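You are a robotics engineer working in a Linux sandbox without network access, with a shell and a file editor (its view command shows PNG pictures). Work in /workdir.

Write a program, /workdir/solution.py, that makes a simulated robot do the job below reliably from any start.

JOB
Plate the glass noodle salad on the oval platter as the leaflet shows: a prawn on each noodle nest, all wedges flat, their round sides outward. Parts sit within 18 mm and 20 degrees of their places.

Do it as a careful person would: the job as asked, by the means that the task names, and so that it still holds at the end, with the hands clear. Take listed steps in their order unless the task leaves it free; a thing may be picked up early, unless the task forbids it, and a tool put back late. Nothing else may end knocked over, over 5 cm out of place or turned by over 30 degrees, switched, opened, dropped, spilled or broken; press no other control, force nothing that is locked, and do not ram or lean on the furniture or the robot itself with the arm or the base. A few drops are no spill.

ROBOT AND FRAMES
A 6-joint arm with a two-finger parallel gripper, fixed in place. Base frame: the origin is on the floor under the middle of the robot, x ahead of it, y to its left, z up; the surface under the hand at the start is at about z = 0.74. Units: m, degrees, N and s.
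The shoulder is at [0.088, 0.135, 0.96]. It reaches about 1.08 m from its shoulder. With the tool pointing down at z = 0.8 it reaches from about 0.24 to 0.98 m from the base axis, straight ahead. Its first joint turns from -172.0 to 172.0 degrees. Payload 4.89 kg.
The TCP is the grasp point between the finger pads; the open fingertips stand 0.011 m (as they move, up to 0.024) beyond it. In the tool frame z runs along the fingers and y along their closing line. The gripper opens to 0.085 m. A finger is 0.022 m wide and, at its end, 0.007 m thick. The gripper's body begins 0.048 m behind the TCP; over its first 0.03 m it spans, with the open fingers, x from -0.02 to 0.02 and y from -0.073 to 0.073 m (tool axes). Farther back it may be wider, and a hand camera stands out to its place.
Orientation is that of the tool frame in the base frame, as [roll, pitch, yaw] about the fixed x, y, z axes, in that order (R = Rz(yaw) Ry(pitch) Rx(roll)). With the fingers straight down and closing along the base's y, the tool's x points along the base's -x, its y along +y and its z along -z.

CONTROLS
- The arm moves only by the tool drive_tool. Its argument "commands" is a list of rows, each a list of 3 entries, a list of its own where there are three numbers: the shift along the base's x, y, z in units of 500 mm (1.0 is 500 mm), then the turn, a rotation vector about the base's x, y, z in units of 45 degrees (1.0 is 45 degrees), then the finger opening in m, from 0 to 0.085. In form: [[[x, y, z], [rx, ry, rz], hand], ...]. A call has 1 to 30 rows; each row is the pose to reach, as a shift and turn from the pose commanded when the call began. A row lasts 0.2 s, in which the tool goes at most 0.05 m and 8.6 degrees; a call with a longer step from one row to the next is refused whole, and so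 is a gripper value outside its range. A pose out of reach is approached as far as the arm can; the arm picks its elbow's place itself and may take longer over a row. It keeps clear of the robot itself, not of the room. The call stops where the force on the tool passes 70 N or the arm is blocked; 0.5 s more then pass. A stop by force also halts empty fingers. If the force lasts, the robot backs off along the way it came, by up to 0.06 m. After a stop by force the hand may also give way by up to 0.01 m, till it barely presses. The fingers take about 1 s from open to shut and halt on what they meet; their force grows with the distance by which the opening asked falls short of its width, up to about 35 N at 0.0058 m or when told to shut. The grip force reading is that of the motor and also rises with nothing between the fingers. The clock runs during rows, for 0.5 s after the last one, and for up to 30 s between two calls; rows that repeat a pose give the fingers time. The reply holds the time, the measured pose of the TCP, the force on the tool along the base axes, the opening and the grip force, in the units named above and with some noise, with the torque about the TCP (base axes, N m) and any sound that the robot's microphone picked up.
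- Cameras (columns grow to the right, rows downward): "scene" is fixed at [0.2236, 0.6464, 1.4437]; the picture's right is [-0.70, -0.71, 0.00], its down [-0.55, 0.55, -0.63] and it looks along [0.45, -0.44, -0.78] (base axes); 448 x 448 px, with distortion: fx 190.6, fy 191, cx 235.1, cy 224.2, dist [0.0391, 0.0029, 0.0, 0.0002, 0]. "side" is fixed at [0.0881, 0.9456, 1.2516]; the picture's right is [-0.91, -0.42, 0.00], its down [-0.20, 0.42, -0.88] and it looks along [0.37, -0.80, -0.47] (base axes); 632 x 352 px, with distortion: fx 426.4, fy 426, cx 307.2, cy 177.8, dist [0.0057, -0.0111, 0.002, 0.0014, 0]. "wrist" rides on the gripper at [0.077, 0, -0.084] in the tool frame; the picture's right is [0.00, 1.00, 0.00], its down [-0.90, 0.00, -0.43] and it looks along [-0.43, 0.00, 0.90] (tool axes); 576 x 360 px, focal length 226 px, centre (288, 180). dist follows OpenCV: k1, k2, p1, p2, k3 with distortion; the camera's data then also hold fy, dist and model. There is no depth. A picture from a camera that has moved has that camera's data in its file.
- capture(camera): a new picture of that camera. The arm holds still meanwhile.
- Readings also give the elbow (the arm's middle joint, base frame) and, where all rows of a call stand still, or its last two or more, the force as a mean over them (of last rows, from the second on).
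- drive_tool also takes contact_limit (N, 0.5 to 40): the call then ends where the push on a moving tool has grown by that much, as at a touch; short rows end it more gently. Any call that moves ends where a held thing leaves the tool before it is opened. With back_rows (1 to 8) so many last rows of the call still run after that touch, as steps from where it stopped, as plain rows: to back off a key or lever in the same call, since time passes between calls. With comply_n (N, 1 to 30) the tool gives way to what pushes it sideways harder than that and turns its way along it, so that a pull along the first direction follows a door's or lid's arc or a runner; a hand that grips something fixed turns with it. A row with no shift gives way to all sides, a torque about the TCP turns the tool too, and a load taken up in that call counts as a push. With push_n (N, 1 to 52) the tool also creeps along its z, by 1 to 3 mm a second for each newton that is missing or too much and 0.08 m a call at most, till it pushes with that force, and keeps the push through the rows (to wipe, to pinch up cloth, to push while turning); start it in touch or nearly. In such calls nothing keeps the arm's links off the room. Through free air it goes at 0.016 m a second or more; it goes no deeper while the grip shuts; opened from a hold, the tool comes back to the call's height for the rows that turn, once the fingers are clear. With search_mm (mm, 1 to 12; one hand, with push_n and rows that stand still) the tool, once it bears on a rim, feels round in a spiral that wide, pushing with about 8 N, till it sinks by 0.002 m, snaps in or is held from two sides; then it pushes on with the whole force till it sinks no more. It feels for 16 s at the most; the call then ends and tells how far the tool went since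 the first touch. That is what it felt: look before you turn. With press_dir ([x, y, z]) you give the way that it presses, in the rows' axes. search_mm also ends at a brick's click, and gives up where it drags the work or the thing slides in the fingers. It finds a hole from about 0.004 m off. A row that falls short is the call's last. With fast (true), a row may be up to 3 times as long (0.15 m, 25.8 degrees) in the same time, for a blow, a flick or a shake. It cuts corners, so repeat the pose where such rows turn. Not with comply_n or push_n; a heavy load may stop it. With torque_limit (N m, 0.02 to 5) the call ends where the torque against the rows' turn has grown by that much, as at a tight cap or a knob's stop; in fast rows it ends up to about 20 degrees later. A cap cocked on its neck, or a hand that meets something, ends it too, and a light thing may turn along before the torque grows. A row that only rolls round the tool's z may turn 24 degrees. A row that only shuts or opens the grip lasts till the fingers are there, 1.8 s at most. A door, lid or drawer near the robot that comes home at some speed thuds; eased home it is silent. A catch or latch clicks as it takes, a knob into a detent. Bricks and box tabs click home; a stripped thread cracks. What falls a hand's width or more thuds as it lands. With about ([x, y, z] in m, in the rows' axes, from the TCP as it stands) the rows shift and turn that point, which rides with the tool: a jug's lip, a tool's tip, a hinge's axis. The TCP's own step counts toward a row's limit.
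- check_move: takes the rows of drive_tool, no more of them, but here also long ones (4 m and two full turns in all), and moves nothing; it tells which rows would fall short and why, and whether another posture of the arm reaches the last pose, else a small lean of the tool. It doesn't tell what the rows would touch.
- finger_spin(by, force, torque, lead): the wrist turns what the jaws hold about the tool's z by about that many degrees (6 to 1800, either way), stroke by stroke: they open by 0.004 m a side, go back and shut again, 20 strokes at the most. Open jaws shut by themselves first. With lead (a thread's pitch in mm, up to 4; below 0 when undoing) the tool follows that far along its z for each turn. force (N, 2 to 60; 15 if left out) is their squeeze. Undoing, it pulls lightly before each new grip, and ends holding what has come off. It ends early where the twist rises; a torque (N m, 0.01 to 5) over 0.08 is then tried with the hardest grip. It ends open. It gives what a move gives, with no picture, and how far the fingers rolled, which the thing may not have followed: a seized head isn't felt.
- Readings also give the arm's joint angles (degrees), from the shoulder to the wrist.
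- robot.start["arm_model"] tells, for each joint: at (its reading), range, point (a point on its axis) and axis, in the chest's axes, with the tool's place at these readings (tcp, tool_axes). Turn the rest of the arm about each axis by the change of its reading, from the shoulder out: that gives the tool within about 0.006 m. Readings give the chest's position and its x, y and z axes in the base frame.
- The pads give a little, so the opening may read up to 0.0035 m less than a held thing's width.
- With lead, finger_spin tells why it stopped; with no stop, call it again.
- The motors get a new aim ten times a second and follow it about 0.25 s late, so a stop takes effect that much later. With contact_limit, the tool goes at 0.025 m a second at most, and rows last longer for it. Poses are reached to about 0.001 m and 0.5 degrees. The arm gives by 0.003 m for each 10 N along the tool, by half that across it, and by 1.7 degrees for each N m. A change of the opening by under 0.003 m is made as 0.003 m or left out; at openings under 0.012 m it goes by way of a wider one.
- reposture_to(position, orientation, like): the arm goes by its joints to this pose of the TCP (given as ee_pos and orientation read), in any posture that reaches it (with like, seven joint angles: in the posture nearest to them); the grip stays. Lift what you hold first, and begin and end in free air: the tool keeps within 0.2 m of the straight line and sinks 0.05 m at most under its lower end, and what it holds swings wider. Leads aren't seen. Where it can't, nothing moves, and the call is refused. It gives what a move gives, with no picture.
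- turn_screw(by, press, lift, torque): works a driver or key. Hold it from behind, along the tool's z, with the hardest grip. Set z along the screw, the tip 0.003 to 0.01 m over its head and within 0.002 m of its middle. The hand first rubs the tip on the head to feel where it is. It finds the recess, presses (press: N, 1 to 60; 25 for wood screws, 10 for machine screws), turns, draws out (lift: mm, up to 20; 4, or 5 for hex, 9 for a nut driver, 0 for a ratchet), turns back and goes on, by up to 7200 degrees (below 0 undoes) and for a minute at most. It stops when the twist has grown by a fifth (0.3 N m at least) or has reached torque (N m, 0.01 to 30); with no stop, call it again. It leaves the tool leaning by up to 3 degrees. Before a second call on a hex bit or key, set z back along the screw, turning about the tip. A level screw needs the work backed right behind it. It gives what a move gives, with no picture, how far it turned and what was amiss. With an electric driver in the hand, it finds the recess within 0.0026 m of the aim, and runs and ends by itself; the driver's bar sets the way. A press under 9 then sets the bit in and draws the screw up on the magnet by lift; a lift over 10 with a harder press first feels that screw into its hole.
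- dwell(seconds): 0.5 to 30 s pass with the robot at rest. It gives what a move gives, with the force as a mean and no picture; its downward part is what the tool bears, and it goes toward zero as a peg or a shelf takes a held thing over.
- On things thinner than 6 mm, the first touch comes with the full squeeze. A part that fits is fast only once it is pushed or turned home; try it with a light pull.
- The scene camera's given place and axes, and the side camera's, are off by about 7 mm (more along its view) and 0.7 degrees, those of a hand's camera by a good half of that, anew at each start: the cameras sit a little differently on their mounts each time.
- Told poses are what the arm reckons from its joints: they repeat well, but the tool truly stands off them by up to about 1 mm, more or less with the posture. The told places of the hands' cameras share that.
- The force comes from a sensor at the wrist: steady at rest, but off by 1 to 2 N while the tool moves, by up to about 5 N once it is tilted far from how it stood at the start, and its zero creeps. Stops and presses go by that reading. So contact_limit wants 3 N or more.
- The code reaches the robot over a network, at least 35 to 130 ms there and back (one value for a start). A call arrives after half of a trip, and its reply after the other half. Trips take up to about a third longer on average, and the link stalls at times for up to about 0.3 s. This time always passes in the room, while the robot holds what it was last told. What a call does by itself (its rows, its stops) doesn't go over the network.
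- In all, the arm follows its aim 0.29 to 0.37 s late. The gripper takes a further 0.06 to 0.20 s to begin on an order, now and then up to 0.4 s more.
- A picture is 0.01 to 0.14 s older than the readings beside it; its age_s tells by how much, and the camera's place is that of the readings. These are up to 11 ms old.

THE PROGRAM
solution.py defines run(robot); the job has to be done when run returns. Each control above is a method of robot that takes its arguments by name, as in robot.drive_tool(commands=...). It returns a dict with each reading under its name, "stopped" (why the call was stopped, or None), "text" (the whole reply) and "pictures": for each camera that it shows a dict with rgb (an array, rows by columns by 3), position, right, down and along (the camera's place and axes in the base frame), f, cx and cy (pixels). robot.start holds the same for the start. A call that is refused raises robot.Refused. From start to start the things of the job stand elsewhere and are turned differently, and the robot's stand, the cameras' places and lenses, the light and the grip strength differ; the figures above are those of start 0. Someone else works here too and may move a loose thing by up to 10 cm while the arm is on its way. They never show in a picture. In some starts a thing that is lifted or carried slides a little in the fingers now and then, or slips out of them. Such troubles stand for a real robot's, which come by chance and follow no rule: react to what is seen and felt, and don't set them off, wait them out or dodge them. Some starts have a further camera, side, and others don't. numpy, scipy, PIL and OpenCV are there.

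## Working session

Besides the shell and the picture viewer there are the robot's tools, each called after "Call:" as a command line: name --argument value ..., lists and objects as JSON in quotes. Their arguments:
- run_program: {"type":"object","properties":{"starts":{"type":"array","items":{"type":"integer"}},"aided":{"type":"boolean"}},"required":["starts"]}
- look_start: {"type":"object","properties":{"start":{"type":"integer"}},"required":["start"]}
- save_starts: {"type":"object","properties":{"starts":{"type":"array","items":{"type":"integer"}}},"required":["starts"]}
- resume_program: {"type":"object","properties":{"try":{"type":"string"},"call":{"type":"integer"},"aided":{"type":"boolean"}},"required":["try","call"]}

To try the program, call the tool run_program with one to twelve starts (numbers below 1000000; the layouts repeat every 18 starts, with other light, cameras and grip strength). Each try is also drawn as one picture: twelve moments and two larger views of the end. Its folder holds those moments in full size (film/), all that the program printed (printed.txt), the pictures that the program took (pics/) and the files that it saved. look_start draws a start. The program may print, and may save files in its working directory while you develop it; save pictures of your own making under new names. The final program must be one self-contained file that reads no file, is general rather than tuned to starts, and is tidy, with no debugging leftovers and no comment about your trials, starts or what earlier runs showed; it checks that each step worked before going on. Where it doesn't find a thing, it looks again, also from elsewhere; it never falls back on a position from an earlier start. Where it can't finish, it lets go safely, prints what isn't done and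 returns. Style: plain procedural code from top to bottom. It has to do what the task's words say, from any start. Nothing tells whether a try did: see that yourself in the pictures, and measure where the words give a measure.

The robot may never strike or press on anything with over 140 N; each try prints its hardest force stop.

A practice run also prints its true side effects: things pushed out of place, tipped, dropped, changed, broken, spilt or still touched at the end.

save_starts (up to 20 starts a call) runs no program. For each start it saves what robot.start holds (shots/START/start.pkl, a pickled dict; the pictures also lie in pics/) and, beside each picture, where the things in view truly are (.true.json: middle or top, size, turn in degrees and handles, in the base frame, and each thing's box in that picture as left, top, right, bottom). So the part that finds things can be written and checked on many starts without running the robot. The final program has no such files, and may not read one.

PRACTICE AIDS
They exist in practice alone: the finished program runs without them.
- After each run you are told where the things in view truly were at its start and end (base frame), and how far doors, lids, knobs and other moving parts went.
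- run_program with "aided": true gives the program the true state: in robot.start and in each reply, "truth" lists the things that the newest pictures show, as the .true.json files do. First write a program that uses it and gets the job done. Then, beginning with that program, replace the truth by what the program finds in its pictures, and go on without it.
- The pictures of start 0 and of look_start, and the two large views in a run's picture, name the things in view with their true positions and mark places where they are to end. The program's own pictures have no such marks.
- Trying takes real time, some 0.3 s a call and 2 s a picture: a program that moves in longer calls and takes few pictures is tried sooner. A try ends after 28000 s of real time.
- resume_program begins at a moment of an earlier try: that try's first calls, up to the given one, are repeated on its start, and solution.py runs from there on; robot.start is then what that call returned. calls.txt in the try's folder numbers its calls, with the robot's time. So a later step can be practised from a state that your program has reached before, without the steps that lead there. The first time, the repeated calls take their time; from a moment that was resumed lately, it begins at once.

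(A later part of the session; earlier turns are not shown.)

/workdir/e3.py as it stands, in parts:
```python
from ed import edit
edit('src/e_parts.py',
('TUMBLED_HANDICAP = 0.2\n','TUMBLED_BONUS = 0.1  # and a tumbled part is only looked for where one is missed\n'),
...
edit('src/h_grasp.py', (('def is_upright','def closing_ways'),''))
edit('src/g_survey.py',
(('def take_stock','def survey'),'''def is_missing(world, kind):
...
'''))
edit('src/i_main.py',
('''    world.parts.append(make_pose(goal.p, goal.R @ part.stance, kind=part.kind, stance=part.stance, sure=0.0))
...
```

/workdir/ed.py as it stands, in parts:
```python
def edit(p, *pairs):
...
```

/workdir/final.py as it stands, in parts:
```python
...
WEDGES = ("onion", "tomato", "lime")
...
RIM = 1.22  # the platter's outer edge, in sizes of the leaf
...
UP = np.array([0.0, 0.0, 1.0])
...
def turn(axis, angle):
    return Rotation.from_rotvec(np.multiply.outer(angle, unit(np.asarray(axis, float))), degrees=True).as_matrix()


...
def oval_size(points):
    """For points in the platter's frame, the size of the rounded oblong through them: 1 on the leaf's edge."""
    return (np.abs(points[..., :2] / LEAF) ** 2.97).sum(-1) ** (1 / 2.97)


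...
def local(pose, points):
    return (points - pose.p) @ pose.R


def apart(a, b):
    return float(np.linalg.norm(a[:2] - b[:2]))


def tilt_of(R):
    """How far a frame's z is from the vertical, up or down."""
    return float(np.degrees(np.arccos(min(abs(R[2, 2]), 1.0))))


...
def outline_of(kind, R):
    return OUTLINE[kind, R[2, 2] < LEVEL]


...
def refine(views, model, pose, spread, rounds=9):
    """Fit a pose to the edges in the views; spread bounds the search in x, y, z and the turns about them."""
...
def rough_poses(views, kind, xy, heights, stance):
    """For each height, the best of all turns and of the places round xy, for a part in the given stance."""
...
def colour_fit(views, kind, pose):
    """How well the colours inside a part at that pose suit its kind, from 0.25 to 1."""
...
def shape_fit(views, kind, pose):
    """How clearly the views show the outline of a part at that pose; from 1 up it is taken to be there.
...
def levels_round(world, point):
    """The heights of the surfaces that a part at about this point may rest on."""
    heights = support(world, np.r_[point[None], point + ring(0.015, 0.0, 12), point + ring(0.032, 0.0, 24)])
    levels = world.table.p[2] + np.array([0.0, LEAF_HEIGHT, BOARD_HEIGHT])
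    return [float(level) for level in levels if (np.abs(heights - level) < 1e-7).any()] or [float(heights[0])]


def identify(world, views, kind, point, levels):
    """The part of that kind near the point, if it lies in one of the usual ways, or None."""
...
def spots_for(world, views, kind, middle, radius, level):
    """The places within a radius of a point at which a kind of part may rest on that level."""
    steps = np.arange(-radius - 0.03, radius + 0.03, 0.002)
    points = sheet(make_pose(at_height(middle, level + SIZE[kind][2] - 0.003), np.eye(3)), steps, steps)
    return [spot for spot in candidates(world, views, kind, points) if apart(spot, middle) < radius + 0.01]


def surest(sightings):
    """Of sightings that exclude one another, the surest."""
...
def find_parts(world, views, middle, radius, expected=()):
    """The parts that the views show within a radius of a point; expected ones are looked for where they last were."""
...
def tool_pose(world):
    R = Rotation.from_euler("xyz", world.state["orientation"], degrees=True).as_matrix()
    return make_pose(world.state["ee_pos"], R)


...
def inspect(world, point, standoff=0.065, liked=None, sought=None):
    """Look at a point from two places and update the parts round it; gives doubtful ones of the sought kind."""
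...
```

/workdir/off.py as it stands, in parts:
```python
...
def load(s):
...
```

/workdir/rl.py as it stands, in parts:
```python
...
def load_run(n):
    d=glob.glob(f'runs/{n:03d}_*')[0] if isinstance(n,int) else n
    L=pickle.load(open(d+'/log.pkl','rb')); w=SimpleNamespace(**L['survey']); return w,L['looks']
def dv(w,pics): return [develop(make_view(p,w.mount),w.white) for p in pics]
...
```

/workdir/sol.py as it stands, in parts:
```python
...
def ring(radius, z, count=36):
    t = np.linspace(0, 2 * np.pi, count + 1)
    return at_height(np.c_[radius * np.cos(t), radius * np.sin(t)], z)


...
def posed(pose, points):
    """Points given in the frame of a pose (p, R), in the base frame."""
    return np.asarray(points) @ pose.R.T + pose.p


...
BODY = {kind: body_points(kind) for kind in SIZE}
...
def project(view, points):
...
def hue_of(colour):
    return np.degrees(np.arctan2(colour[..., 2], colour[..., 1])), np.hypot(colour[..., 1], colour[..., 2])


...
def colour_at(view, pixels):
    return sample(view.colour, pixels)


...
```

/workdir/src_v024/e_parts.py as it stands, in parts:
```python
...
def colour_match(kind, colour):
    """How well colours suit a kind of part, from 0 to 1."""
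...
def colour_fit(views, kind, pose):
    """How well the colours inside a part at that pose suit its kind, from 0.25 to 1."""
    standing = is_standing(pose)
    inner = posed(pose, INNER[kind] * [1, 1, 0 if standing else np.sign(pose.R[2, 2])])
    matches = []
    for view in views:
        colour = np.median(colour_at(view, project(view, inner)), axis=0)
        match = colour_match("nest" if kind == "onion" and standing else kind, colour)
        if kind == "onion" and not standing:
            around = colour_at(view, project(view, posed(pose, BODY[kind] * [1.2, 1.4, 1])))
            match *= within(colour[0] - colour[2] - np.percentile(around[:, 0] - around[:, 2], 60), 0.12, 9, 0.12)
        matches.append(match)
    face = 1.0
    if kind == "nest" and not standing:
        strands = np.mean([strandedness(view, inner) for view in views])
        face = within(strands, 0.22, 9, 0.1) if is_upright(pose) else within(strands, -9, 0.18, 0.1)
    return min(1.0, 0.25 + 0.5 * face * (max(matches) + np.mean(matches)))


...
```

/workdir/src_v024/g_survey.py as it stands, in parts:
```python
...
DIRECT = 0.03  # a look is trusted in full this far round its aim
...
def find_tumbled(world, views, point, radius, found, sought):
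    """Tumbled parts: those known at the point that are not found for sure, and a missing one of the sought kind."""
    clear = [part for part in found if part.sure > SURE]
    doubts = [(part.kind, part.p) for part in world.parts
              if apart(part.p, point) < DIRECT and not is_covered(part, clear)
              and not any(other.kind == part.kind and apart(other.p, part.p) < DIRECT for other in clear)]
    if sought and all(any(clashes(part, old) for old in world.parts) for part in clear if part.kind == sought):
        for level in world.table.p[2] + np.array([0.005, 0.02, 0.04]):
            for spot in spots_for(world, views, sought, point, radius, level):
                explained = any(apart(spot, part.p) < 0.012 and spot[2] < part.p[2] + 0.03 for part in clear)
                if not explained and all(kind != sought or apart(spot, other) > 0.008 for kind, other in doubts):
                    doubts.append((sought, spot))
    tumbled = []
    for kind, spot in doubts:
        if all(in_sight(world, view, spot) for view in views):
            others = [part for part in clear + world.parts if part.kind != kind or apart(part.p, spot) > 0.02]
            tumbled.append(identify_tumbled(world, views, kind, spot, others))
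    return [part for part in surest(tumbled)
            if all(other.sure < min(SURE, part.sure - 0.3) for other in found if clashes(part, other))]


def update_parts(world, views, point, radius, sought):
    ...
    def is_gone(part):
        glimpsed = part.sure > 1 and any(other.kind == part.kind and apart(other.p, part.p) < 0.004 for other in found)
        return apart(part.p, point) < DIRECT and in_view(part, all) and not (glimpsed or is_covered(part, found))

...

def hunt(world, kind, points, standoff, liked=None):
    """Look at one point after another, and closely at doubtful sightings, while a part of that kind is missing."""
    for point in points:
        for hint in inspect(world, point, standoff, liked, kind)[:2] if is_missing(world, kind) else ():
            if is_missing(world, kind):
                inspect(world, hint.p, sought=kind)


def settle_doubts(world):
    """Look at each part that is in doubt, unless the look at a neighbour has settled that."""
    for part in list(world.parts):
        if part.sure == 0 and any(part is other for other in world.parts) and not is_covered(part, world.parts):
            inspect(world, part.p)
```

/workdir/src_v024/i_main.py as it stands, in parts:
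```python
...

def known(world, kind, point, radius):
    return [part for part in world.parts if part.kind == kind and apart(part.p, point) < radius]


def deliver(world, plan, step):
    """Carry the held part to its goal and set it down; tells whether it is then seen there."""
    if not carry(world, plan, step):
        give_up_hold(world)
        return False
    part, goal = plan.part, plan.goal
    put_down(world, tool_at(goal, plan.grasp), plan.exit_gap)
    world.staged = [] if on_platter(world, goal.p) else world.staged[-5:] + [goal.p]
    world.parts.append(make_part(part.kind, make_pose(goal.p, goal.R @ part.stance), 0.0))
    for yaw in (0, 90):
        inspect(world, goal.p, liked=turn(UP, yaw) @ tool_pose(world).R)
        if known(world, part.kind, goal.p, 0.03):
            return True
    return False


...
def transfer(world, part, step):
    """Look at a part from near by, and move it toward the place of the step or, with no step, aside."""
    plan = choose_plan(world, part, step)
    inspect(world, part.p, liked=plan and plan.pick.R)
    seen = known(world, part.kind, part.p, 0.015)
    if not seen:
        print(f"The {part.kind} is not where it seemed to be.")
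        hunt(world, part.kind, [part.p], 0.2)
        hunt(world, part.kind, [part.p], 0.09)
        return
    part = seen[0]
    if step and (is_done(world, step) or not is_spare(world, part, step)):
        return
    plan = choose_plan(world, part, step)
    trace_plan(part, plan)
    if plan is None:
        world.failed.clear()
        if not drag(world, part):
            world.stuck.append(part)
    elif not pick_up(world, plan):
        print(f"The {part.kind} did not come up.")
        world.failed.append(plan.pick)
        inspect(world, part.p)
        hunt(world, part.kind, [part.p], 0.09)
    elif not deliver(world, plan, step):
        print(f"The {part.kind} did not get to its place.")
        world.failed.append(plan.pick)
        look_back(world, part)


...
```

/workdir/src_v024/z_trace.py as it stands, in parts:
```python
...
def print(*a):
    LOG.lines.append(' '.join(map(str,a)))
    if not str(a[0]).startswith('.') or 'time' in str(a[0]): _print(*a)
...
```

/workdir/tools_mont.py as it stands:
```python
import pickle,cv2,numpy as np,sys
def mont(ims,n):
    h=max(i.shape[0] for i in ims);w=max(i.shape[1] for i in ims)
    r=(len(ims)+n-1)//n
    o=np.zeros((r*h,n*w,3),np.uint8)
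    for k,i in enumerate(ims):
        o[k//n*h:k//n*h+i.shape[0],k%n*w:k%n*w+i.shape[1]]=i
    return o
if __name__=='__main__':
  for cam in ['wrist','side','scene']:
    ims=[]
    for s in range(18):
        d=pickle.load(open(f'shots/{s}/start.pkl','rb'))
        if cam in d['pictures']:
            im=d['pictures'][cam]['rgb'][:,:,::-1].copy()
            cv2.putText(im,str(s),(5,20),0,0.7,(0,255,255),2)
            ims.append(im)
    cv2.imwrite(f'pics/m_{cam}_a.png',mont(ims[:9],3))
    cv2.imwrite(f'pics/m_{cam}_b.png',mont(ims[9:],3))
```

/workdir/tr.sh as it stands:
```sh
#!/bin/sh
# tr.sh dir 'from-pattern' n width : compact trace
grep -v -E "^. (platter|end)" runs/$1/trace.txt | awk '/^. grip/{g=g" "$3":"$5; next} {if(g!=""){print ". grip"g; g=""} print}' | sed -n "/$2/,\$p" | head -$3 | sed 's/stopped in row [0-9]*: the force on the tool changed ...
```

```bash
cd /workdir && python3 - <<'EOF'
import cv2,numpy as np
ims=[cv2.imread(f'runs/031_start228/pics/{n}_wrist.png') for n in (555,558,561,564)]
cv2.imwrite('pics/a.png',np.vstack([np.hstack(ims[:2]),np.hstack(ims[2:])]))
EOF
cat src/c_views.py src/b_shapes.py; cat rl.py
```

```text
# ---------------------------------------------------------------- pictures

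def make_view(picture, mount=np.zeros(6)):
    """A picture with its camera; mount is the camera's shift and turn from where it is said to be."""
    axes = np.array([picture["right"], picture["down"], picture["along"]], float)
    return SimpleNamespace(
        picture=picture, at=np.array(picture["position"]) + mount[:3] @ axes,
        axes=Rotation.from_rotvec(mount[3:]).as_matrix() @ axes,
        focal=np.array([picture["f"], picture.get("fy", picture["f"])]),
        centre=np.array([picture["cx"], picture["cy"]]) - 0.5, dist=picture.get("dist"))


def project(view, points):
    rays = (points - view.at) @ view.axes.T
    xy = rays[..., :2] / np.maximum(rays[..., 2:], 1e-3)
    if view.dist is not None:
        k1, k2, p1, p2, k3 = view.dist
        r2 = np.minimum((xy ** 2).sum(-1, keepdims=True), 5)
        xy = xy * (1 + r2 * (k1 + r2 * (k2 + r2 * k3)) + 2 * (xy @ [[p2], [p1]])) + r2 * [p2, p1]
    return xy * view.focal + view.centre


def sample(image, pixels):
    table = np.clip(pixels, -9, 9999).astype(np.float32).reshape(-1, pixels.shape[-2], 2)
    values = [cv2.remap(image, table[k:k + 30000], None, cv2.INTER_LINEAR) for k in range(0, len(table), 30000)]
    return np.concatenate(values).reshape(pixels.shape[:-1] + image.shape[2:])


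def log_colour(rgb):
    """Brightness, redness and yellowness, as logarithms of green, red over green and green over blue."""
    red, green, blue = np.moveaxis(np.log(np.asarray(rgb, np.float32) + 4), -1, 0)
    return np.stack([green, red - green, green - blue], -1)


def hue_of(colour):
    return np.degrees(np.arctan2(colour[..., 2], colour[..., 1])), np.hypot(colour[..., 1], colour[..., 2])


def within(value, low, high, soft):
    return np.clip(np.minimum(value - low, high - value) / soft + 1, 0, 1)


def clear_of_fingers(xy):
    """Whether rays of the hand camera (right and down over along) pass the open fingers."""
    across, down = np.abs(xy[..., 0]), xy[..., 1]
    return (down < 0.10) | ((across < 0.24) & (down < 0.58)) | ((across > 0.70) & (down < 0.36))


def develop(view, white):
    """Add to a view of the hand camera its colours, the part free of the fingers, and its edges.

    An edge is kept as a vector of twice its normal's angle, so that its two sides count alike.
    """
    rgb = view.picture["rgb"].astype(np.float32)
    view.colour = log_colour(rgb) - np.float32(white)
    rays = (np.moveaxis(np.mgrid[:rgb.shape[0], :rgb.shape[1]][::-1], 0, -1) - view.centre) / view.focal
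    view.free = clear_of_fingers(rays).astype(np.float32)
    smooth, level = cv2.GaussianBlur(rgb, (0, 0), 0.6), cv2.GaussianBlur(rgb, (0, 0), 4) + 6
    channels = np.float32([[0, 1, 0], [1.8, -1.8, 0], [0, 1.3, -1.3]])
    gx, gy = (cv2.transform(cv2.Scharr(smooth, -1, *order) / 32 / level, channels) for order in ((1, 0), (0, 1)))
    energy = (gx * gx + gy * gy).sum(-1)
    direction = np.dstack([(gx * gx - gy * gy).sum(-1), 2 * (gx * gy).sum(-1)]) * view.free[..., None]
    floor = max(0.025 ** 2, 3 * float(np.median(energy)))
    view.sharp = direction / (cv2.dilate(energy, np.ones((3, 3))) + floor)[..., None]
    view.broad = direction / (energy + floor)[..., None]
    return view


def outline_in(view, model, p, R):
    """Pixels, doubled normals and weights of a model's outline in a view, for many poses at once."""
    eye = np.einsum("nji,nj->ni", R, view.at - p)[:, None]
    sight = eye - model[:, :3]
    facing = np.maximum((sight * model[:, 6:9]).sum(-1), (sight * model[:, 9:12]).sum(-1)) >= 0
    points = model[:, :3] + model[:, 12:13] * unit(np.cross(model[:, 3:6], sight))
    axes = R.transpose(0, 2, 1)
    pixels = project(view, points @ axes + p[:, None])
    step = unit(project(view, (points + 1e-4 * model[:, 3:6]) @ axes + p[:, None]) - pixels)
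    normals = np.stack([step[..., 1] ** 2 - step[..., 0] ** 2, -2 * step[..., 0] * step[..., 1]], -1)
    weights = facing * model[:, 13]
    return pixels, normals * (weights / weights.sum(-1, keepdims=True))[..., None]


def outline_score(views, model, p, R):
    total = 0.0
    for view in views:
        pixels, normals = outline_in(view, model, p, R)
        total = total + (sample(view.sharp, pixels) * normals).sum((1, 2))
    return total / len(views)


def climb(score, spread, rounds=9, count=90):
    """The offsets from zero, of about the given spread, at which a score of many offsets is highest."""
    random = np.random.default_rng(0)
    best, cover = np.zeros(len(spread)), np.eye(len(spread))
    for _ in range(rounds):
        tries = best + random.standard_normal((count, len(spread))) @ np.linalg.cholesky(cover).T
        tries[0] = best
        good = tries[np.argsort(-score(tries * spread))[:count // 7]]
        cover = 0.3 * cover + 0.7 * (good - best).T @ (good - best) / len(good)
        best = good.mean(0)
    return best * spread


def refine(views, model, pose, spread, rounds=9):
    """Fit a pose to the edges in the views; spread bounds the search in x, y, z and the turns about them."""
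    def moved(offsets):
        return pose.p + offsets[:, :3], Rotation.from_rotvec(offsets[:, 3:], degrees=True).as_matrix() @ pose.R

    p, R = moved(climb(lambda d: outline_score(views, model, *moved(d)), np.array(spread, float), rounds)[None])
    return make_pose(p[0], R[0], score=float(outline_score(views, model, p, R)[0]))


def mosaic(views, points, feature, power=6):
    """A feature of the views at points in space, mostly from the nearest view, and the distance of that view."""
    total, weights, nearest = 0.0, 1e-9, np.inf
    for view in views:
        pixels = project(view, points)
        distance = np.where(sample(view.free, pixels) > 0.99, np.linalg.norm(points - view.at, axis=-1), np.inf)
        weight = (0.4 / distance)[..., None] ** power
        total = total + weight * feature(view, pixels).reshape(points.shape[:-1] + (-1,))
        weights, nearest = weights + weight, np.minimum(nearest, distance)
    return (total / weights).astype(np.float32), nearest


def colour_at(view, pixels):
    return sample(view.colour, pixels)


def sheet(pose, xs, ys):
    """A raster of points in the xy plane of a pose."""
    return posed(pose, at_height(grid(xs, ys), 0.0)).reshape(len(xs), len(ys), 3)


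def morph(image, operation, cells):
    disc = cv2.getStructuringElement(cv2.MORPH_ELLIPSE, (cells, cells))
    return cv2.morphologyEx(image.astype(np.float32), operation, disc)


# ---------------------------------------------------------------- shapes of the parts

NEST_PROFILE = [(0.024, -0.013), (0.026, -0.002), (0.0245, 0.005), (0.0205, 0.013)]  # radius and height


def curve(points, thickness=0.0, faces=(0.0, 0.0), weight=1.0):
    """Rows of an outline model: point, tangent, two adjoining face normals (None: outward), tube radius and weight."""
    middle, tangent = (points[1:] + points[:-1]) / 2, unit(np.diff(points, axis=0))
    normals = [np.broadcast_to(np.cross(tangent, UP) if face is None else face, middle.shape) for face in faces]
    return np.c_[middle, tangent, *normals, np.broadcast_to(thickness, len(middle)), np.full(len(middle), weight)]


def wedge_rim(kind, z, inset=0.0):
    length, width, _ = SIZE[kind]
    t = np.linspace(0, np.pi, 27)
    arc = np.c_[(length / 2 - inset) * np.cos(t), (width - inset) * np.sin(t) - width / 2]
    return at_height(np.r_[arc, np.linspace(arc[-1], arc[0], 21)[1:]], z)


def prawn_spine():
    """Centre line of a prawn from head to tail, and its half thickness there."""
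    knots = np.array([(9.5, 8.5, 6.6), (-0.8, 13.6, 6.9), (-10.8, 9.5, 6.4), (-14.8, -0.8, 5.8),
                      (-10.5, -10.8, 4.6), (0.0, -15.7, 3.6), (7.0, -14.2, 3.2), (12.7, -10.2, 3.9)]) / 1000
    along = np.r_[0, np.cumsum(np.linalg.norm(np.diff(knots[:, :2], axis=0), axis=1))]
    smooth = CubicSpline(along, knots)(np.linspace(0, along[-1], 31))
    return at_height(smooth, 0.0), smooth[:, 2]


def outline_model(kind, tumbled):
    """The edges by which a part is recognised; while it lies flat, those on its underside count for little."""
    length, width, height = SIZE[kind]
    top = height / 2
    if kind == "nest" and tumbled:
        radii, levels = np.array(NEST_PROFILE).T
        axis = np.linspace(-top * UP, top * UP, 9)
        side = np.interp((axis[1:, 2] + axis[:-1, 2]) / 2, levels, radii)
        return np.concatenate([
            curve(ring(radii[0], -top), faces=(-UP, None)), curve(ring(radii[-1], top), faces=(UP, None)),
            curve(ring(0.022, -top), faces=(-UP, -UP)), curve(ring(0.012, top), faces=(UP, UP)),
            curve(ring(length / 2, 0.0), faces=(None, None), weight=0.5),
            curve(axis, side), curve(axis[::-1], side[::-1])])
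    if kind == "nest":
        strands = [curve(ring(r, z, 24)) for r, z in ((0.008, top), (0.012, top), (0.016, top - 0.001))]
        return np.concatenate(strands + [curve(ring(0.015, 0.0), 0.0105, weight=2.0)])
    if kind == "bowl":
        rim = [curve(ring(radius, top - 0.0007)) for radius in (0.0221, 0.0255)]
        return np.concatenate(rim + [curve(ring(0.0233, 0.003), weight=0.5)])
    if kind == "prawn":
        spine, thickness = prawn_spine()
        ends = np.array([((15.5, 4.5), (9.0, 2.9)), ((9.0, 2.9), (3.5, 5.0)), ((9.8, -7.2), (15.6, -13.2))]) / 1000
        return np.concatenate([curve(spine, thickness[1:]), curve(spine[::-2], thickness[-2::-2])]
                              + [curve(at_height(np.linspace(*end, 4), 0.0), weight=2.0) for end in ends])
    inset = 0.0008 if kind == "lime" else 0.0
    minor = 1.0 if tumbled else 0.15
    edges = [curve(wedge_rim(kind, top, inset), faces=(UP, None)),
             curve(wedge_rim(kind, -top), faces=(-UP, None), weight=minor)]
    for side in (-1, 1):
        axis = np.linspace([0, -width / 2, side * top], [0, -width / 2, -side * top], 9)
        edges.append(curve(axis + [side * length / 2, 0, 0], faces=([0, -1, 0], [side, 0, 0]),
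                           weight=minor if tumbled else 0.1))
        if tumbled:
            edges.append(curve(axis, length / 2, faces=2 * [[-side, 0.12, 0]]))
    return np.concatenate(edges)


def inner_points(kind):
    """Points at which a part shows its own colour."""
    top = SIZE[kind][2] / 2
    if kind == "prawn":
        spine, thickness = prawn_spine()
        return np.concatenate([(spine + side * thickness[:, None] * unit(spine))[:-4] for side in (-0.6, 0, 0.6)])
    if kind in ROUND:
        return np.r_[ring(0.007, top - 0.004, 12), ring(0.014, top - 0.004, 20)]
    return np.r_[wedge_rim(kind, top)[::2] * [0.7, 0.7, 0.8], wedge_rim(kind, top)[::4] * [0.35, 0.35, 0.8]]


def body_points(kind):
    """Points that span a part's body."""
    length, _, height = SIZE[kind]
    top = height / 2
    if kind == "prawn":
        spine, thickness = prawn_spine()
        ways = [unit(spine), UP, -UP]
        return np.concatenate([spine + thickness[:, None] * way for way in ways])
    if kind == "nest":
        return np.concatenate([ring(radius, z) for radius, z in NEST_PROFILE])
    if kind == "bowl":
        return np.r_[ring(length / 2, top), ring(length / 2 - 0.002, -top)]
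    return np.r_[wedge_rim(kind, top), wedge_rim(kind, -top)]


def sole_points(kind):
    """Points on which a part rests when it lies flat, seen from above."""
    rim = prawn_spine()[0] * 1.1 if kind == "prawn" else ring(0.021, 0.0) if kind in ROUND else wedge_rim(kind, 0.0)
    return np.r_[rim, rim / 2]


BODY = {kind: body_points(kind) for kind in SIZE}
OUTLINE = {(kind, tumbled): outline_model(kind, tumbled) for kind in SIZE for tumbled in (False, True)}
INNER = {kind: inner_points(kind) for kind in SIZE}
SOLE = {kind: sole_points(kind) for kind in SIZE}


def outline_of(kind, R):
    return OUTLINE[kind, R[2, 2] < LEVEL]


from off import *
import glob
def load_run(n):
    d=glob.glob(f'runs/{n:03d}_*')[0] if isinstance(n,int) else n
    L=pickle.load(open(d+'/log.pkl','rb')); w=SimpleNamespace(**L['survey']); return w,L['looks']
def dv(w,pics): return [develop(make_view(p,w.mount),w.white) for p in pics]
def refind(w,look,radius=.072):
    point,pics,T,w.platter=look; V=dv(w,pics); steps=np.arange(-radius-.03,radius+.03,.002)
    return V,find_parts(w,V,point,radius)
```

View /workdir/pics/a.png

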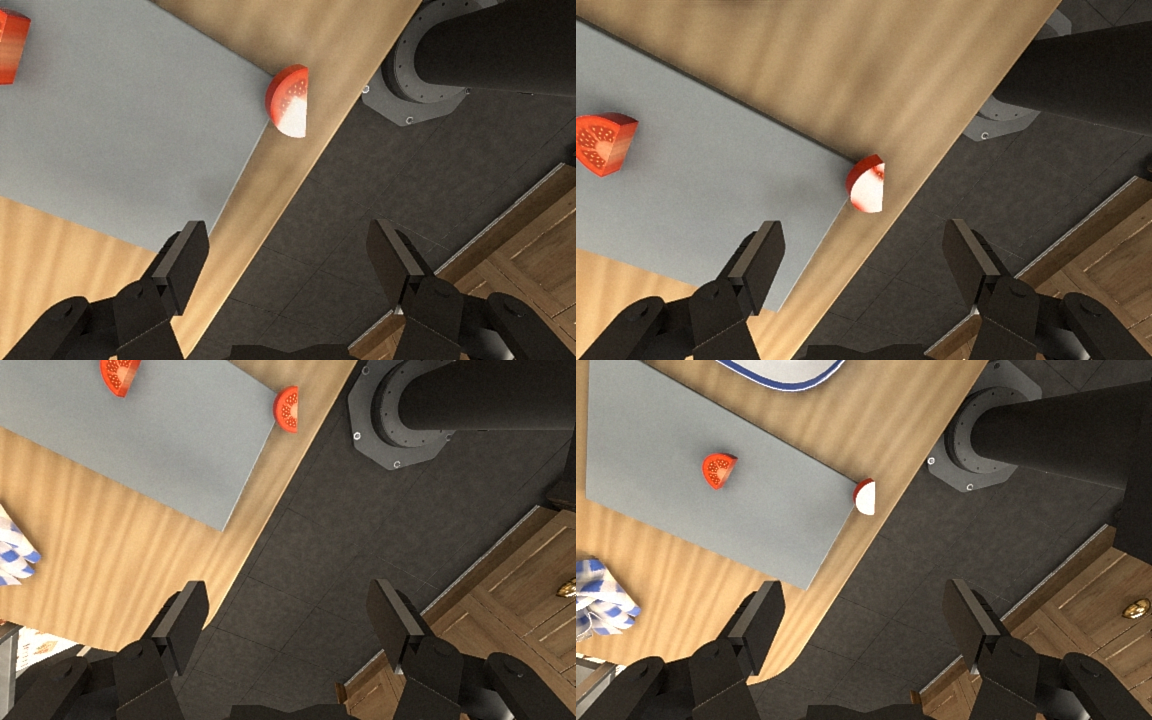

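```bash
cd /workdir && python3 - <<'EOF'
from ed import edit
edit('src/i_main.py',
('''def deliver(world, plan, step):''','''def look_for(world, kind, point, radius, liked):
    """The part that should lie at a point, looked for from one side after another as glare may hide it; or None."""
    for yaw in (0, 90, 180, -90):
        inspect(world, point, liked=turn(UP, yaw) @ liked)
        for part in known(world, kind, point, radius):
            return part
    return None


def deliver(world, plan, step):'''),
('''    for yaw in (0, 90):
        inspect(world, goal.p, liked=turn(UP, yaw) @ tool_pose(world).R)
        if known(world, part.kind, goal.p, 0.03):
            return True
    return False
''','''    return look_for(world, part.kind, goal.p, 0.03, tool_pose(world).R) is not None
'''),
('''    inspect(world, part.p, liked=plan and plan.pick.R)
    seen = known(world, part.kind, part.p, 0.015)
    if not seen:
''','''    seen = look_for(world, part.kind, part.p, 0.015, (plan.pick if plan else tool_pose(world)).R)
    if seen is None:
'''),
('''    part = seen[0]
''','''    part = seen
'''))
EOF
./build.sh
```

```text
(no output)
```

Call:
run_program --starts '[228]' --aided true

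```text
start 228: the program ran to its end; ended at 938 s after 774 calls; force stops 0; side effects: none; picture: runs/032_start228/film.png
truly, at the start (base frame, m): oval platter middle [0.354, 0.449, 0.751], turned -42.0 degrees; glass noodle nest middle [0.705, 0.121, 0.753], turned 2.0 degrees; prawn middle [0.747, 0.274, 0.747], turned -46.0 degrees; glass noodle nest middle [0.509, 0.255, 0.763], turned -62.0 degrees; prawn middle [0.562, 0.194, 0.757], turned -45.0 degrees; glass noodle nest middle [0.787, 0.189, 0.753], turned -25.0 degrees; prawn middle [0.502, 0.523, 0.747], turned 132.0 degrees; tomato wedge middle [0.063, 0.475, 0.755], turned -15.0 degrees; onion wedge middle [0.002, 0.639, 0.756], turned 111.0 degrees; tomato wedge middle [0.121, 0.588, 0.756], turned -62.0 degrees; onion wedge middle [0.058, 0.652, 0.756], turned -45.0 degrees; tomato wedge middle [0.147, 0.633, 0.756], turned -55.0 degrees; onion wedge middle [0.125, 0.684, 0.756], turned 52.0 degrees; tomato wedge middle [0.366, 0.841, 0.746], turned -58.0 degrees; onion wedge middle [-0.001, 0.518, 0.746], turned 134.0 degrees; lime wedge middle [0.636, 0.163, 0.756], turned -62.0 degrees
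truly, at the end (base frame, m): oval platter middle [0.354, 0.449, 0.751], turned -42.0 degrees; glass noodle nest middle [0.354, 0.447, 0.759], turned 49.0 degrees; prawn middle [0.312, 0.488, 0.779], turned -43.0 degrees; glass noodle nest middle [0.313, 0.487, 0.759], turned -58.0 degrees; prawn middle [0.353, 0.447, 0.779], turned -3.0 degrees; glass noodle nest middle [0.398, 0.41, 0.759], turned -22.0 degrees; prawn middle [0.399, 0.409, 0.779], turned 36.0 degrees; tomato wedge middle [0.295, 0.421, 0.752], turned 137.0 degrees; onion wedge middle [0.45, 0.437, 0.752], turned -42.0 degrees; tomato wedge middle [0.26, 0.458, 0.752], turned 137.0 degrees; onion wedge middle [0.376, 0.51, 0.752], turned -42.0 degrees; tomato wedge middle [0.333, 0.386, 0.752], turned 137.0 degrees; onion wedge middle [0.334, 0.542, 0.752], turned -43.0 degrees; tomato wedge middle [0.376, 0.353, 0.752], turned 137.0 degrees; onion wedge middle [0.415, 0.474, 0.752], turned -43.0 degrees; lime wedge middle [0.457, 0.385, 0.752], turned -132.0 degrees
. time 937.5 real 797
```

```bash
cd /workdir && export OMP_NUM_THREADS=1 OPENBLAS_NUM_THREADS=1; ./tr.sh 032_start228 "step ('tomato', -0.026" 14 260; cat off.py; cat > t57.py <<'EOF'
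# scores of all wedge kinds on the glaring tomato of 031_start228
from rl import *
import json
from PIL import Image
w,L=load_run('runs/032_start228')
def pic(d,n):
    j=json.load(open(f'runs/{d}/pics/{n:03d}_wrist.json')); j['rgb']=np.array(Image.open(f'runs/{d}/pics/{n:03d}_wrist.png').convert('RGB')); return j
w.parts=[]
P=np.array([.063,.475,.755])
for pair in ((555,558),(571,574),(588,591),(561,564)):
    V=dv(w,[pic('031_start228',n) for n in pair])
    print(pair,[(q.kind,round(q.sure,2)) for q in find_parts(w,V,P,.03)])
    for kind in WEDGES:
        pose=None
        rough=rough_poses(V,kind,P,np.array([.7465,.7515,.7565]),np.eye(3))
        for r in rough[1:2]:
            f=refine(V,outline_of(kind,r.R),r,[.001,.001,.002,10,10,7],14)
            print('   ',kind,np.round(f.p,4),round(tilt_of(f.R)),'shape',round(shape_fit(V,kind,f),2),'colour',round(colour_fit(V,kind,f),2), identify(w,V,kind,P,levels_round(w,P)) and identify(w,V,kind,P,levels_round(w,P)).sure)
EOF
python3 t57.py
```

```text
. step ('tomato', -0.026, -0.06, 180) 1 600.2
. look22 onion[63, 472, 753] y-16 t18 s1.01
. look23 tomato[63, 474, 755] y-15 t24 s1.61 err[0, -1, 0],0,t24
. plan tomato c2.1 width 0.0250 entry 0.0380 lean 24 rel [0.0005, -0.0001, 0.0222] goal [0.2954, 0.421, 0.7532] 
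. down None [-0.2179, -0.3372, -0.9907] [0.1, 1.1, 2.9]
. grip 0.0246:[0.1] 0.0242:[0.2] 0.0238:[1.3]
. held tomato None f1.4 true [0.9, -1.3, 0.4] y0 t22
. way [[-233, -187, 94], [-187, -108, 94], [-80, -139, 94], [0, -142, 94], [-26, -60, 88]]
. held tomato None f1.5 true [-0.4, 0.2, 0.1] y0 t1
. placed [-0.3065, -0.2869, -0.3917] None [0.1, -0.1, 1.2] 0.5
. look24 tomato[296, 420, 753] y137 t0 s1.56 err[1, -1, 1],0,t0 | lime[326, 385, 756] y-132 t90 s0.74 | tomato[261, 457, 753] y137 t0 s1.47 err[1, -1, 1],-0,t0 | prawn[354, 446, 779] y4 t0 s1.54 err[1, -1, 0],7,t0
. step ('tomato', 0.026, -0.06, 180) 1 672.9
. look25 tomato[148, 633, 757] y-55 t0 s1.99 err[1, 0, 1],-0,t0
. plan tomato c1.3 width 0.0250 entry 0.0380 lean 0 rel [0.0005, -0.0001, 0.0197] goal [0.3338, 0.386, 0.7532] 
import pickle,numpy as np,cv2,time,sys
import sol
from sol import *
from builtins import print
from tools_mont import mont
CAL=pickle.load(open('data/cal.pkl','rb'))
def kind_of(t): return ([k for k in SIZE if k in t['name']]+['other'])[0]
def load(s):
    D=pickle.load(open(f'data/d{s}.pkl','rb')); T=D['truth']; c=CAL[s]
    plat=make_pose([c[0],c[1],.746],turn(UP,np.degrees(c[2])))
    V=[make_view(r['pictures']['wrist'],c[3:9]) for r in D['survey']]
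    px=project(V[1],posed(plat,oval(1.09)+[0,0,.005])); w=sample(V[1].picture['rgb'],px)
    white=np.median(log_colour(w[(w.min(1)>60)&(px[:,1]<200)]),0)
    for v in V: develop(v,white)
    C=[(t,[develop(make_view(r['pictures']['wrist'],c[3:9]),white) for r in ps]) for t,ps in D['close']]
    return D,plat,V,C,white
def crop(v,P,draw=None,size=.08,n=200):
    uv=project(v,P); d=(P-v.at)@v.axes[2]; w=size*226/d; k=n/w
    M=np.array([[k,0,n/2-k*uv[0]],[0,k,n/2-k*uv[1]]])
    im=cv2.warpAffine(v.picture['rgb'],M,(n,n),flags=cv2.INTER_CUBIC)[...,::-1].copy()
    if draw is not None:
        px,nn=outline_in(v,draw[0],draw[1].p[None],draw[1].R[None])
        for q,m in zip(px[0],nn[0]):
            if np.abs(m).sum()>0: cv2.circle(im,tuple(np.round(M@np.r_[q,1]).astype(int)),1,(255,255,0),-1)
    return im
def seen(v,P):
    return sample(v.free,project(v,P+ring(.022,0,8))).min()>.5 and (P-v.at)@v.axes[2]>.05
(555, 558) [('onion', np.float64(0.98))]
    onion [0.0636 0.4719 0.7523] 12 shape 1.09 colour 1.0 0.9295007915205984
    tomato [0.061  0.474  0.7482] 22 shape 1.01 colour 0.25 None
    lime [0.066  0.4694 0.7571] 10 shape 0.64 colour 0.25 None
(571, 574) [('onion', np.float64(1.09))]
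    onion [0.0616 0.4721 0.7483] 11 shape 1.09 colour 1.0 1.105357571830863
    tomato [0.0635 0.4748 0.7535] 18 shape 1.45 colour 0.3 None
    lime [0.0635 0.4698 0.7535] 11 shape 0.72 colour 0.25 None
(588, 591) [('onion', np.float64(1.1))]
    onion [0.0618 0.4723 0.7494] 13 shape 1.1 colour 1.0 1.109043979395897
    tomato [0.0657 0.472  0.75  ] 12 shape 0.71 colour 0.8 0.8491676663297804
    lime [0.0639 0.4697 0.754 ] 10 shape 0.6 colour 0.25 None
(561, 564) [('tomato', np.float64(1.59))]
    onion [0.0639 0.4715 0.7542] 6 shape 1.23 colour 0.98 1.125253527822903
    tomato [0.064  0.4744 0.7543] 20 shape 1.6 colour 1.0 1.5957628862916495
    lime [0.056  0.4782 0.749 ] 6 shape 0.98 colour 0.25 None
```

```bash
cd /workdir && export OMP_NUM_THREADS=1 OPENBLAS_NUM_THREADS=1; cp sol.py sol_old.py; python3 - <<'EOF'
from ed import edit
edit('src/e_parts.py',
('''    """How well the colours inside a part at that pose suit its kind, from 0.25 to 1."""
''','''    """How well the colours inside a part at that pose suit its kind, from 0.25 to 1.

    A tomato whose top is white with glare is told by its sides.
    """
'''),
('''        matches.append(match)
''','''        if kind == "tomato" and hue_of(colour)[1] < 0.3 and colour[0] > -0.5:
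            sides = colour_at(view, project(view, posed(pose, BODY[kind] * 0.9)))
            match = np.percentile(colour_match(kind, sides), 80)
        matches.append(match)
'''))
EOF
./build.sh; cat >> t57.py <<'EOF'
    print('    colours',[np.round(np.median(colour_at(v,project(v,P+ring(.006,.006,12))),0),2) for v in V])
EOF
python3 t57.py
```

```text
(555, 558) [('tomato', np.float64(1.39))]
    onion [0.0636 0.4719 0.7523] 12 shape 1.09 colour 1.0 0.9295007915205984
    tomato [0.061  0.474  0.7482] 22 shape 1.01 colour 1.0 1.4478338735702851
    lime [0.066  0.4694 0.7571] 10 shape 0.64 colour 0.25 None
    colours [array([-0.28,  0.43,  0.13], dtype=float32), array([0.19, 0.01, 0.01], dtype=float32)]
(571, 574) [('tomato', np.float64(1.61))]
    onion [0.0616 0.4721 0.7483] 11 shape 1.09 colour 1.0 1.105357571830863
    tomato [0.0635 0.4748 0.7535] 18 shape 1.45 colour 1.0 1.6721000827245325
    lime [0.0635 0.4698 0.7535] 11 shape 0.72 colour 0.25 None
    colours [array([-0.28,  0.43,  0.14], dtype=float32), array([ 0.22, -0.02, -0.03], dtype=float32)]
(588, 591) [('tomato', np.float64(1.63))]
    onion [0.0618 0.4723 0.7494] 13 shape 1.1 colour 1.0 1.109043979395897
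    tomato [0.0657 0.472  0.75  ] 12 shape 0.71 colour 1.0 1.6455295880213767
    lime [0.0639 0.4697 0.754 ] 10 shape 0.6 colour 0.25 None
    colours [array([-0.38,  0.49,  0.17], dtype=float32), array([0.17, 0.01, 0.01], dtype=float32)]
(561, 564) [('tomato', np.float64(1.59))]
    onion [0.0639 0.4715 0.7542] 6 shape 1.23 colour 0.98 1.125253527822903
    tomato [0.064  0.4744 0.7543] 20 shape 1.6 colour 1.0 1.5957628862916495
    lime [0.056  0.4782 0.749 ] 6 shape 0.98 colour 0.25 None
    colours [array([-0.59,  0.76,  0.45], dtype=float32), array([ 0.22, -0.02, -0.02], dtype=float32)]
```

```bash
cd /workdir && export OMP_NUM_THREADS=1 OPENBLAS_NUM_THREADS=1; cat > t58.py <<'EOF'
# tomato sightings old vs new colour rule over logged looks and surveys
from rl import *
import sol_old
def tomatoes(M,w,V,point,radius):
    out=[]
    for spot in M.spots_for(w,V,'tomato',point,radius,w.table.p[2]+.005):
        size=oval_size(local(w.platter,spot))
        if size<1 or size>RIM: out.append(M.identify(w,V,'tomato',spot,levels_round(w,spot)))
    return M.surest(out)
def cmp(tag,a,b,T):
    for q in b:
        old=[o for o in a if apart(o.p,q.p)<.004]
        if not old or abs(old[0].sure-q.sure)>.08:
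            t=min(T or [dict(name='?',centre=[9,9,9])],key=lambda t:apart(np.array(t['centre']),q.p))
            print(tag,'new',np.round(q.p*1e3),round(q.sure,2),'old',old and round(old[0].sure,2),t['name'],round(apart(np.array(t['centre']),q.p)*1e3,1),flush=True)
    for o in a:
        if not any(apart(o.p,q.p)<.004 for q in b): print(tag,'LOST',np.round(o.p*1e3),round(o.sure,2),flush=True)
n=0
for d in sorted(sum([glob.glob(f'runs/{r}_*') for r in sys.argv[1:]],[])):
    try: w,L=load_run(d)
    except Exception as e: continue
    w.parts=[]
    V=dv(w,w.pictures); T0=w.state.get('truth')
    cmp(d+' survey',tomatoes(sol_old,w,V,w.table.p,.7),tomatoes(sol,w,V,w.table.p,.7),L[0][2])
    for i,(point,pics,T,w.platter) in enumerate(L):
        V=dv(w,pics); n+=1
        cmp(f'{d} {i}',tomatoes(sol_old,w,V,point,.072),tomatoes(sol,w,V,point,.072),T)
print('looks',n)
EOF
(timeout 560 python3 t58.py 023 032 > o1.txt 2>&1 &) ; timeout 560 python3 t58.py 024 025 029 > o2.txt 2>&1; sleep 5; cat o1.txt o2.txt | cut -c1-150 | head -70
```

```text
runs/023_start137 25 new [454. 484. 752.] 0.74 old [] ? 12065.1
runs/023_start159 survey new [551. 381. 757.] 1.58 old 1.45 ? 12069.5
runs/032_start228 22 new [ 63. 475. 755.] 1.59 old [] tomato wedge 0.6
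looks 323
runs/024_start128 37 new [514.  86. 752.] 0.88 old [] ? 12308.0
runs/024_start150 43 new [559. 107. 753.] 0.83 old [] ? 12260.8
runs/024_start150 46 new [563. 107. 753.] 0.72 old [] ? 12258.9
runs/024_start159 survey new [551. 381. 756.] 1.56 old 1.44 ? 12069.5
runs/025_start111 survey new [453. 330. 756.] 1.48 old 1.35 ? 12174.3
runs/025_start111 24 new [463.  27. 752.] 0.94 old [] ? 12385.2
runs/025_start112 33 new [369. 496. 753.] 0.71 old [] ? 12116.4
runs/029_start128 23 new [514.  92. 752.] 0.7 old [] prawn 7.4
runs/029_start128 25 new [518.  29. 752.] 0.91 old [] prawn 2.9
runs/029_start159 survey new [551. 380. 756.] 1.58 old 1.45 tomato wedge 0.9
runs/029_start221 44 new [549.  92. 752.] 0.81 old [] prawn 4.7
runs/029_start221 45 new [548.  85. 752.] 0.74 old [] glass noodle nest 2.5
looks 718
```

```bash
cd /workdir && export OMP_NUM_THREADS=1 OPENBLAS_NUM_THREADS=1; python3 - <<'EOF'
from ed import edit
edit('src/e_parts.py',('hue_of(colour)[1] < 0.3 and colour[0] > -0.5:','hue_of(colour)[1] < 0.16 and colour[0] > -0.15:'))
EOF
./build.sh; python3 t57.py | grep '^('; (timeout 540 python3 t58.py 023 032 027 020 > o1.txt 2>&1 &) ; timeout 540 python3 t58.py 024 025 029 > o2.txt 2>&1; sleep 15; cat o1.txt o2.txt | cut -c1-150 | head -70
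```

```text
(555, 558) [('tomato', np.float64(1.39))]
(571, 574) [('tomato', np.float64(1.61))]
(588, 591) [('tomato', np.float64(1.63))]
(561, 564) [('tomato', np.float64(1.59))]
runs/020_start127 survey new [147. 679. 756.] 1.39 old 1.27 ? 12149.4
runs/025_start111 survey new [453. 330. 756.] 1.48 old 1.35 ? 12174.3
looks 718
```

```bash
cd /workdir && cat o1.txt | cut -c1-150; python3 - <<'EOF'
from ed import edit
edit('src/i_main.py',
('''def known(world, kind, point, radius):
    return [part for part in world.parts if part.kind == kind and apart(part.p, point) < radius]


def look_for(world, kind, point, radius, liked):
    """The part that should lie at a point, looked for from one side after another as glare may hide it; or None."""
    for yaw in (0, 90, 180, -90):
        inspect(world, point, liked=turn(UP, yaw) @ liked)
        for part in known(world, kind, point, radius):
            return part
    return None


''',''),
('''    return look_for(world, part.kind, goal.p, 0.03, tool_pose(world).R) is not None
''','''    return look_for(world, part.kind, goal.p, 0.03) is not None
'''),
('''    seen = look_for(world, part.kind, part.p, 0.015, (plan.pick if plan else tool_pose(world)).R)
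    if seen is None:
        print(f"The {part.kind} is not where it seemed to be.")
        hunt(world, part.kind, [part.p], 0.2)
        hunt(world, part.kind, [part.p], 0.09)
        return
''','''    seen = look_for(world, part.kind, part.p, 0.015, plan and plan.pick.R)
    if seen is None:
        print(f"The {part.kind} is not where it seemed to be.")
        hunt(world, part.kind, [part.p], 0.2)
        world.parts = [other for other in world.parts if not is_near(other, part.kind, part.p, 0.015)]
        hunt(world, part.kind, [part.p], 0.09)
        return
'''))
edit('src/g_survey.py',
('''def hunt(world, kind''','''def is_near(part, kind, point, radius):
    return part.kind == kind and apart(part.p, point) < radius


def look_for(world, kind, point, radius, liked=None):
    """The part that should lie at a point, looked for from one side after another as glare may hide it; or None."""
    first = tool_pose(world).R if liked is None else liked
    for yaw, standoff in ((0, 0.065), (90, 0.065), (180, 0.085), (-90, 0.11)):
        inspect(world, point, standoff, turn(UP, yaw) @ first)
        for part in world.parts:
            if is_near(part, kind, point, radius):
                return part
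    return None


def hunt(world, kind'''),
('''            inspect(world, part.p)
''','''            look_for(world, part.kind, part.p, DIRECT)
'''),
('''any(other.kind == part.kind and apart(other.p, part.p) < DIRECT for other in clear)]''','''any(is_near(other, part.kind, part.p, DIRECT) for other in clear)]'''),
('''any(other.kind == part.kind and apart(other.p, part.p) < 0.004 for other in found)''','''any(is_near(other, part.kind, part.p, 0.004) for other in found)'''))
EOF
grep -n "known(" src/*.py; grep -n "kind == .* and apart" src/*.py; sed -n '/^def transfer/,/^# ----/p' src/i_main.py
```

```text
runs/020_start127 survey new [147. 679. 756.] 1.39 old 1.27 ? 12149.4
src/e_parts.py:277:    return nest.kind == "nest" and apart(part.p, nest.p) < 0.02 and part.p[2] > nest.p[2] + 0.012
src/g_survey.py:227:    return part.kind == kind and apart(part.p, point) < radius
src/h_grasp.py:177:        if kind == "prawn" and part.kind == "nest" and apart(part.p, p) < 0.015:
src/i_main.py:236:    return (part.kind == step[0] and apart(part.p, place.p) < 0.008 * slack and abs(part.p[2] - place.p[2]) < 0.007
src/z_trace.py:44:            if q.kind == step[0] and apart(q.p, pl.p) < .025: print('. end', step, np.round(local(world.platter, q.p)[:2] * 1e3, 1), round(wrap(heading(q.R[:, 0]) - heading(pl.R[:, 0]))) * (q.kind not in ROUND), round(tilt_of(q.R)), round(q.sure, 2), world.tries[step])
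def transfer(world, part, step):
    """Look at a part from near by, and move it toward the place of the step or, with no step, aside."""
    plan = choose_plan(world, part, step)
    seen = look_for(world, part.kind, part.p, 0.015, plan and plan.pick.R)
    if seen is None:
        print(f"The {part.kind} is not where it seemed to be.")
        hunt(world, part.kind, [part.p], 0.2)
        world.parts = [other for other in world.parts if not is_near(other, part.kind, part.p, 0.015)]
        hunt(world, part.kind, [part.p], 0.09)
        return
    part = seen
    if step and (is_done(world, step) or not is_spare(world, part, step)):
        return
    plan = choose_plan(world, part, step)
    trace_plan(part, plan)
    if plan is None:
        world.failed.clear()
        if not drag(world, part):
            world.stuck.append(part)
    elif not pick_up(world, plan):
        print(f"The {part.kind} did not come up.")
        world.failed.append(plan.pick)
        inspect(world, part.p)
        hunt(world, part.kind, [part.p], 0.09)
    elif not deliver(world, plan, step):
        print(f"The {part.kind} did not get to its place.")
        world.failed.append(plan.pick)
        look_back(world, part)


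# ---------------------------------------------------------------- the job
```

```bash
cd /workdir && python3 - <<'EOF'
from ed import edit
edit('src/h_grasp.py',('if kind == "prawn" and part.kind == "nest" and apart(part.p, p) < 0.015:','if kind == "prawn" and is_near(part, "nest", p, 0.015):'))
EOF
./build.sh; rm -rf src_v025; cp -r src src_v025; python3 -c "import sol"
```

```text
(no output)
```

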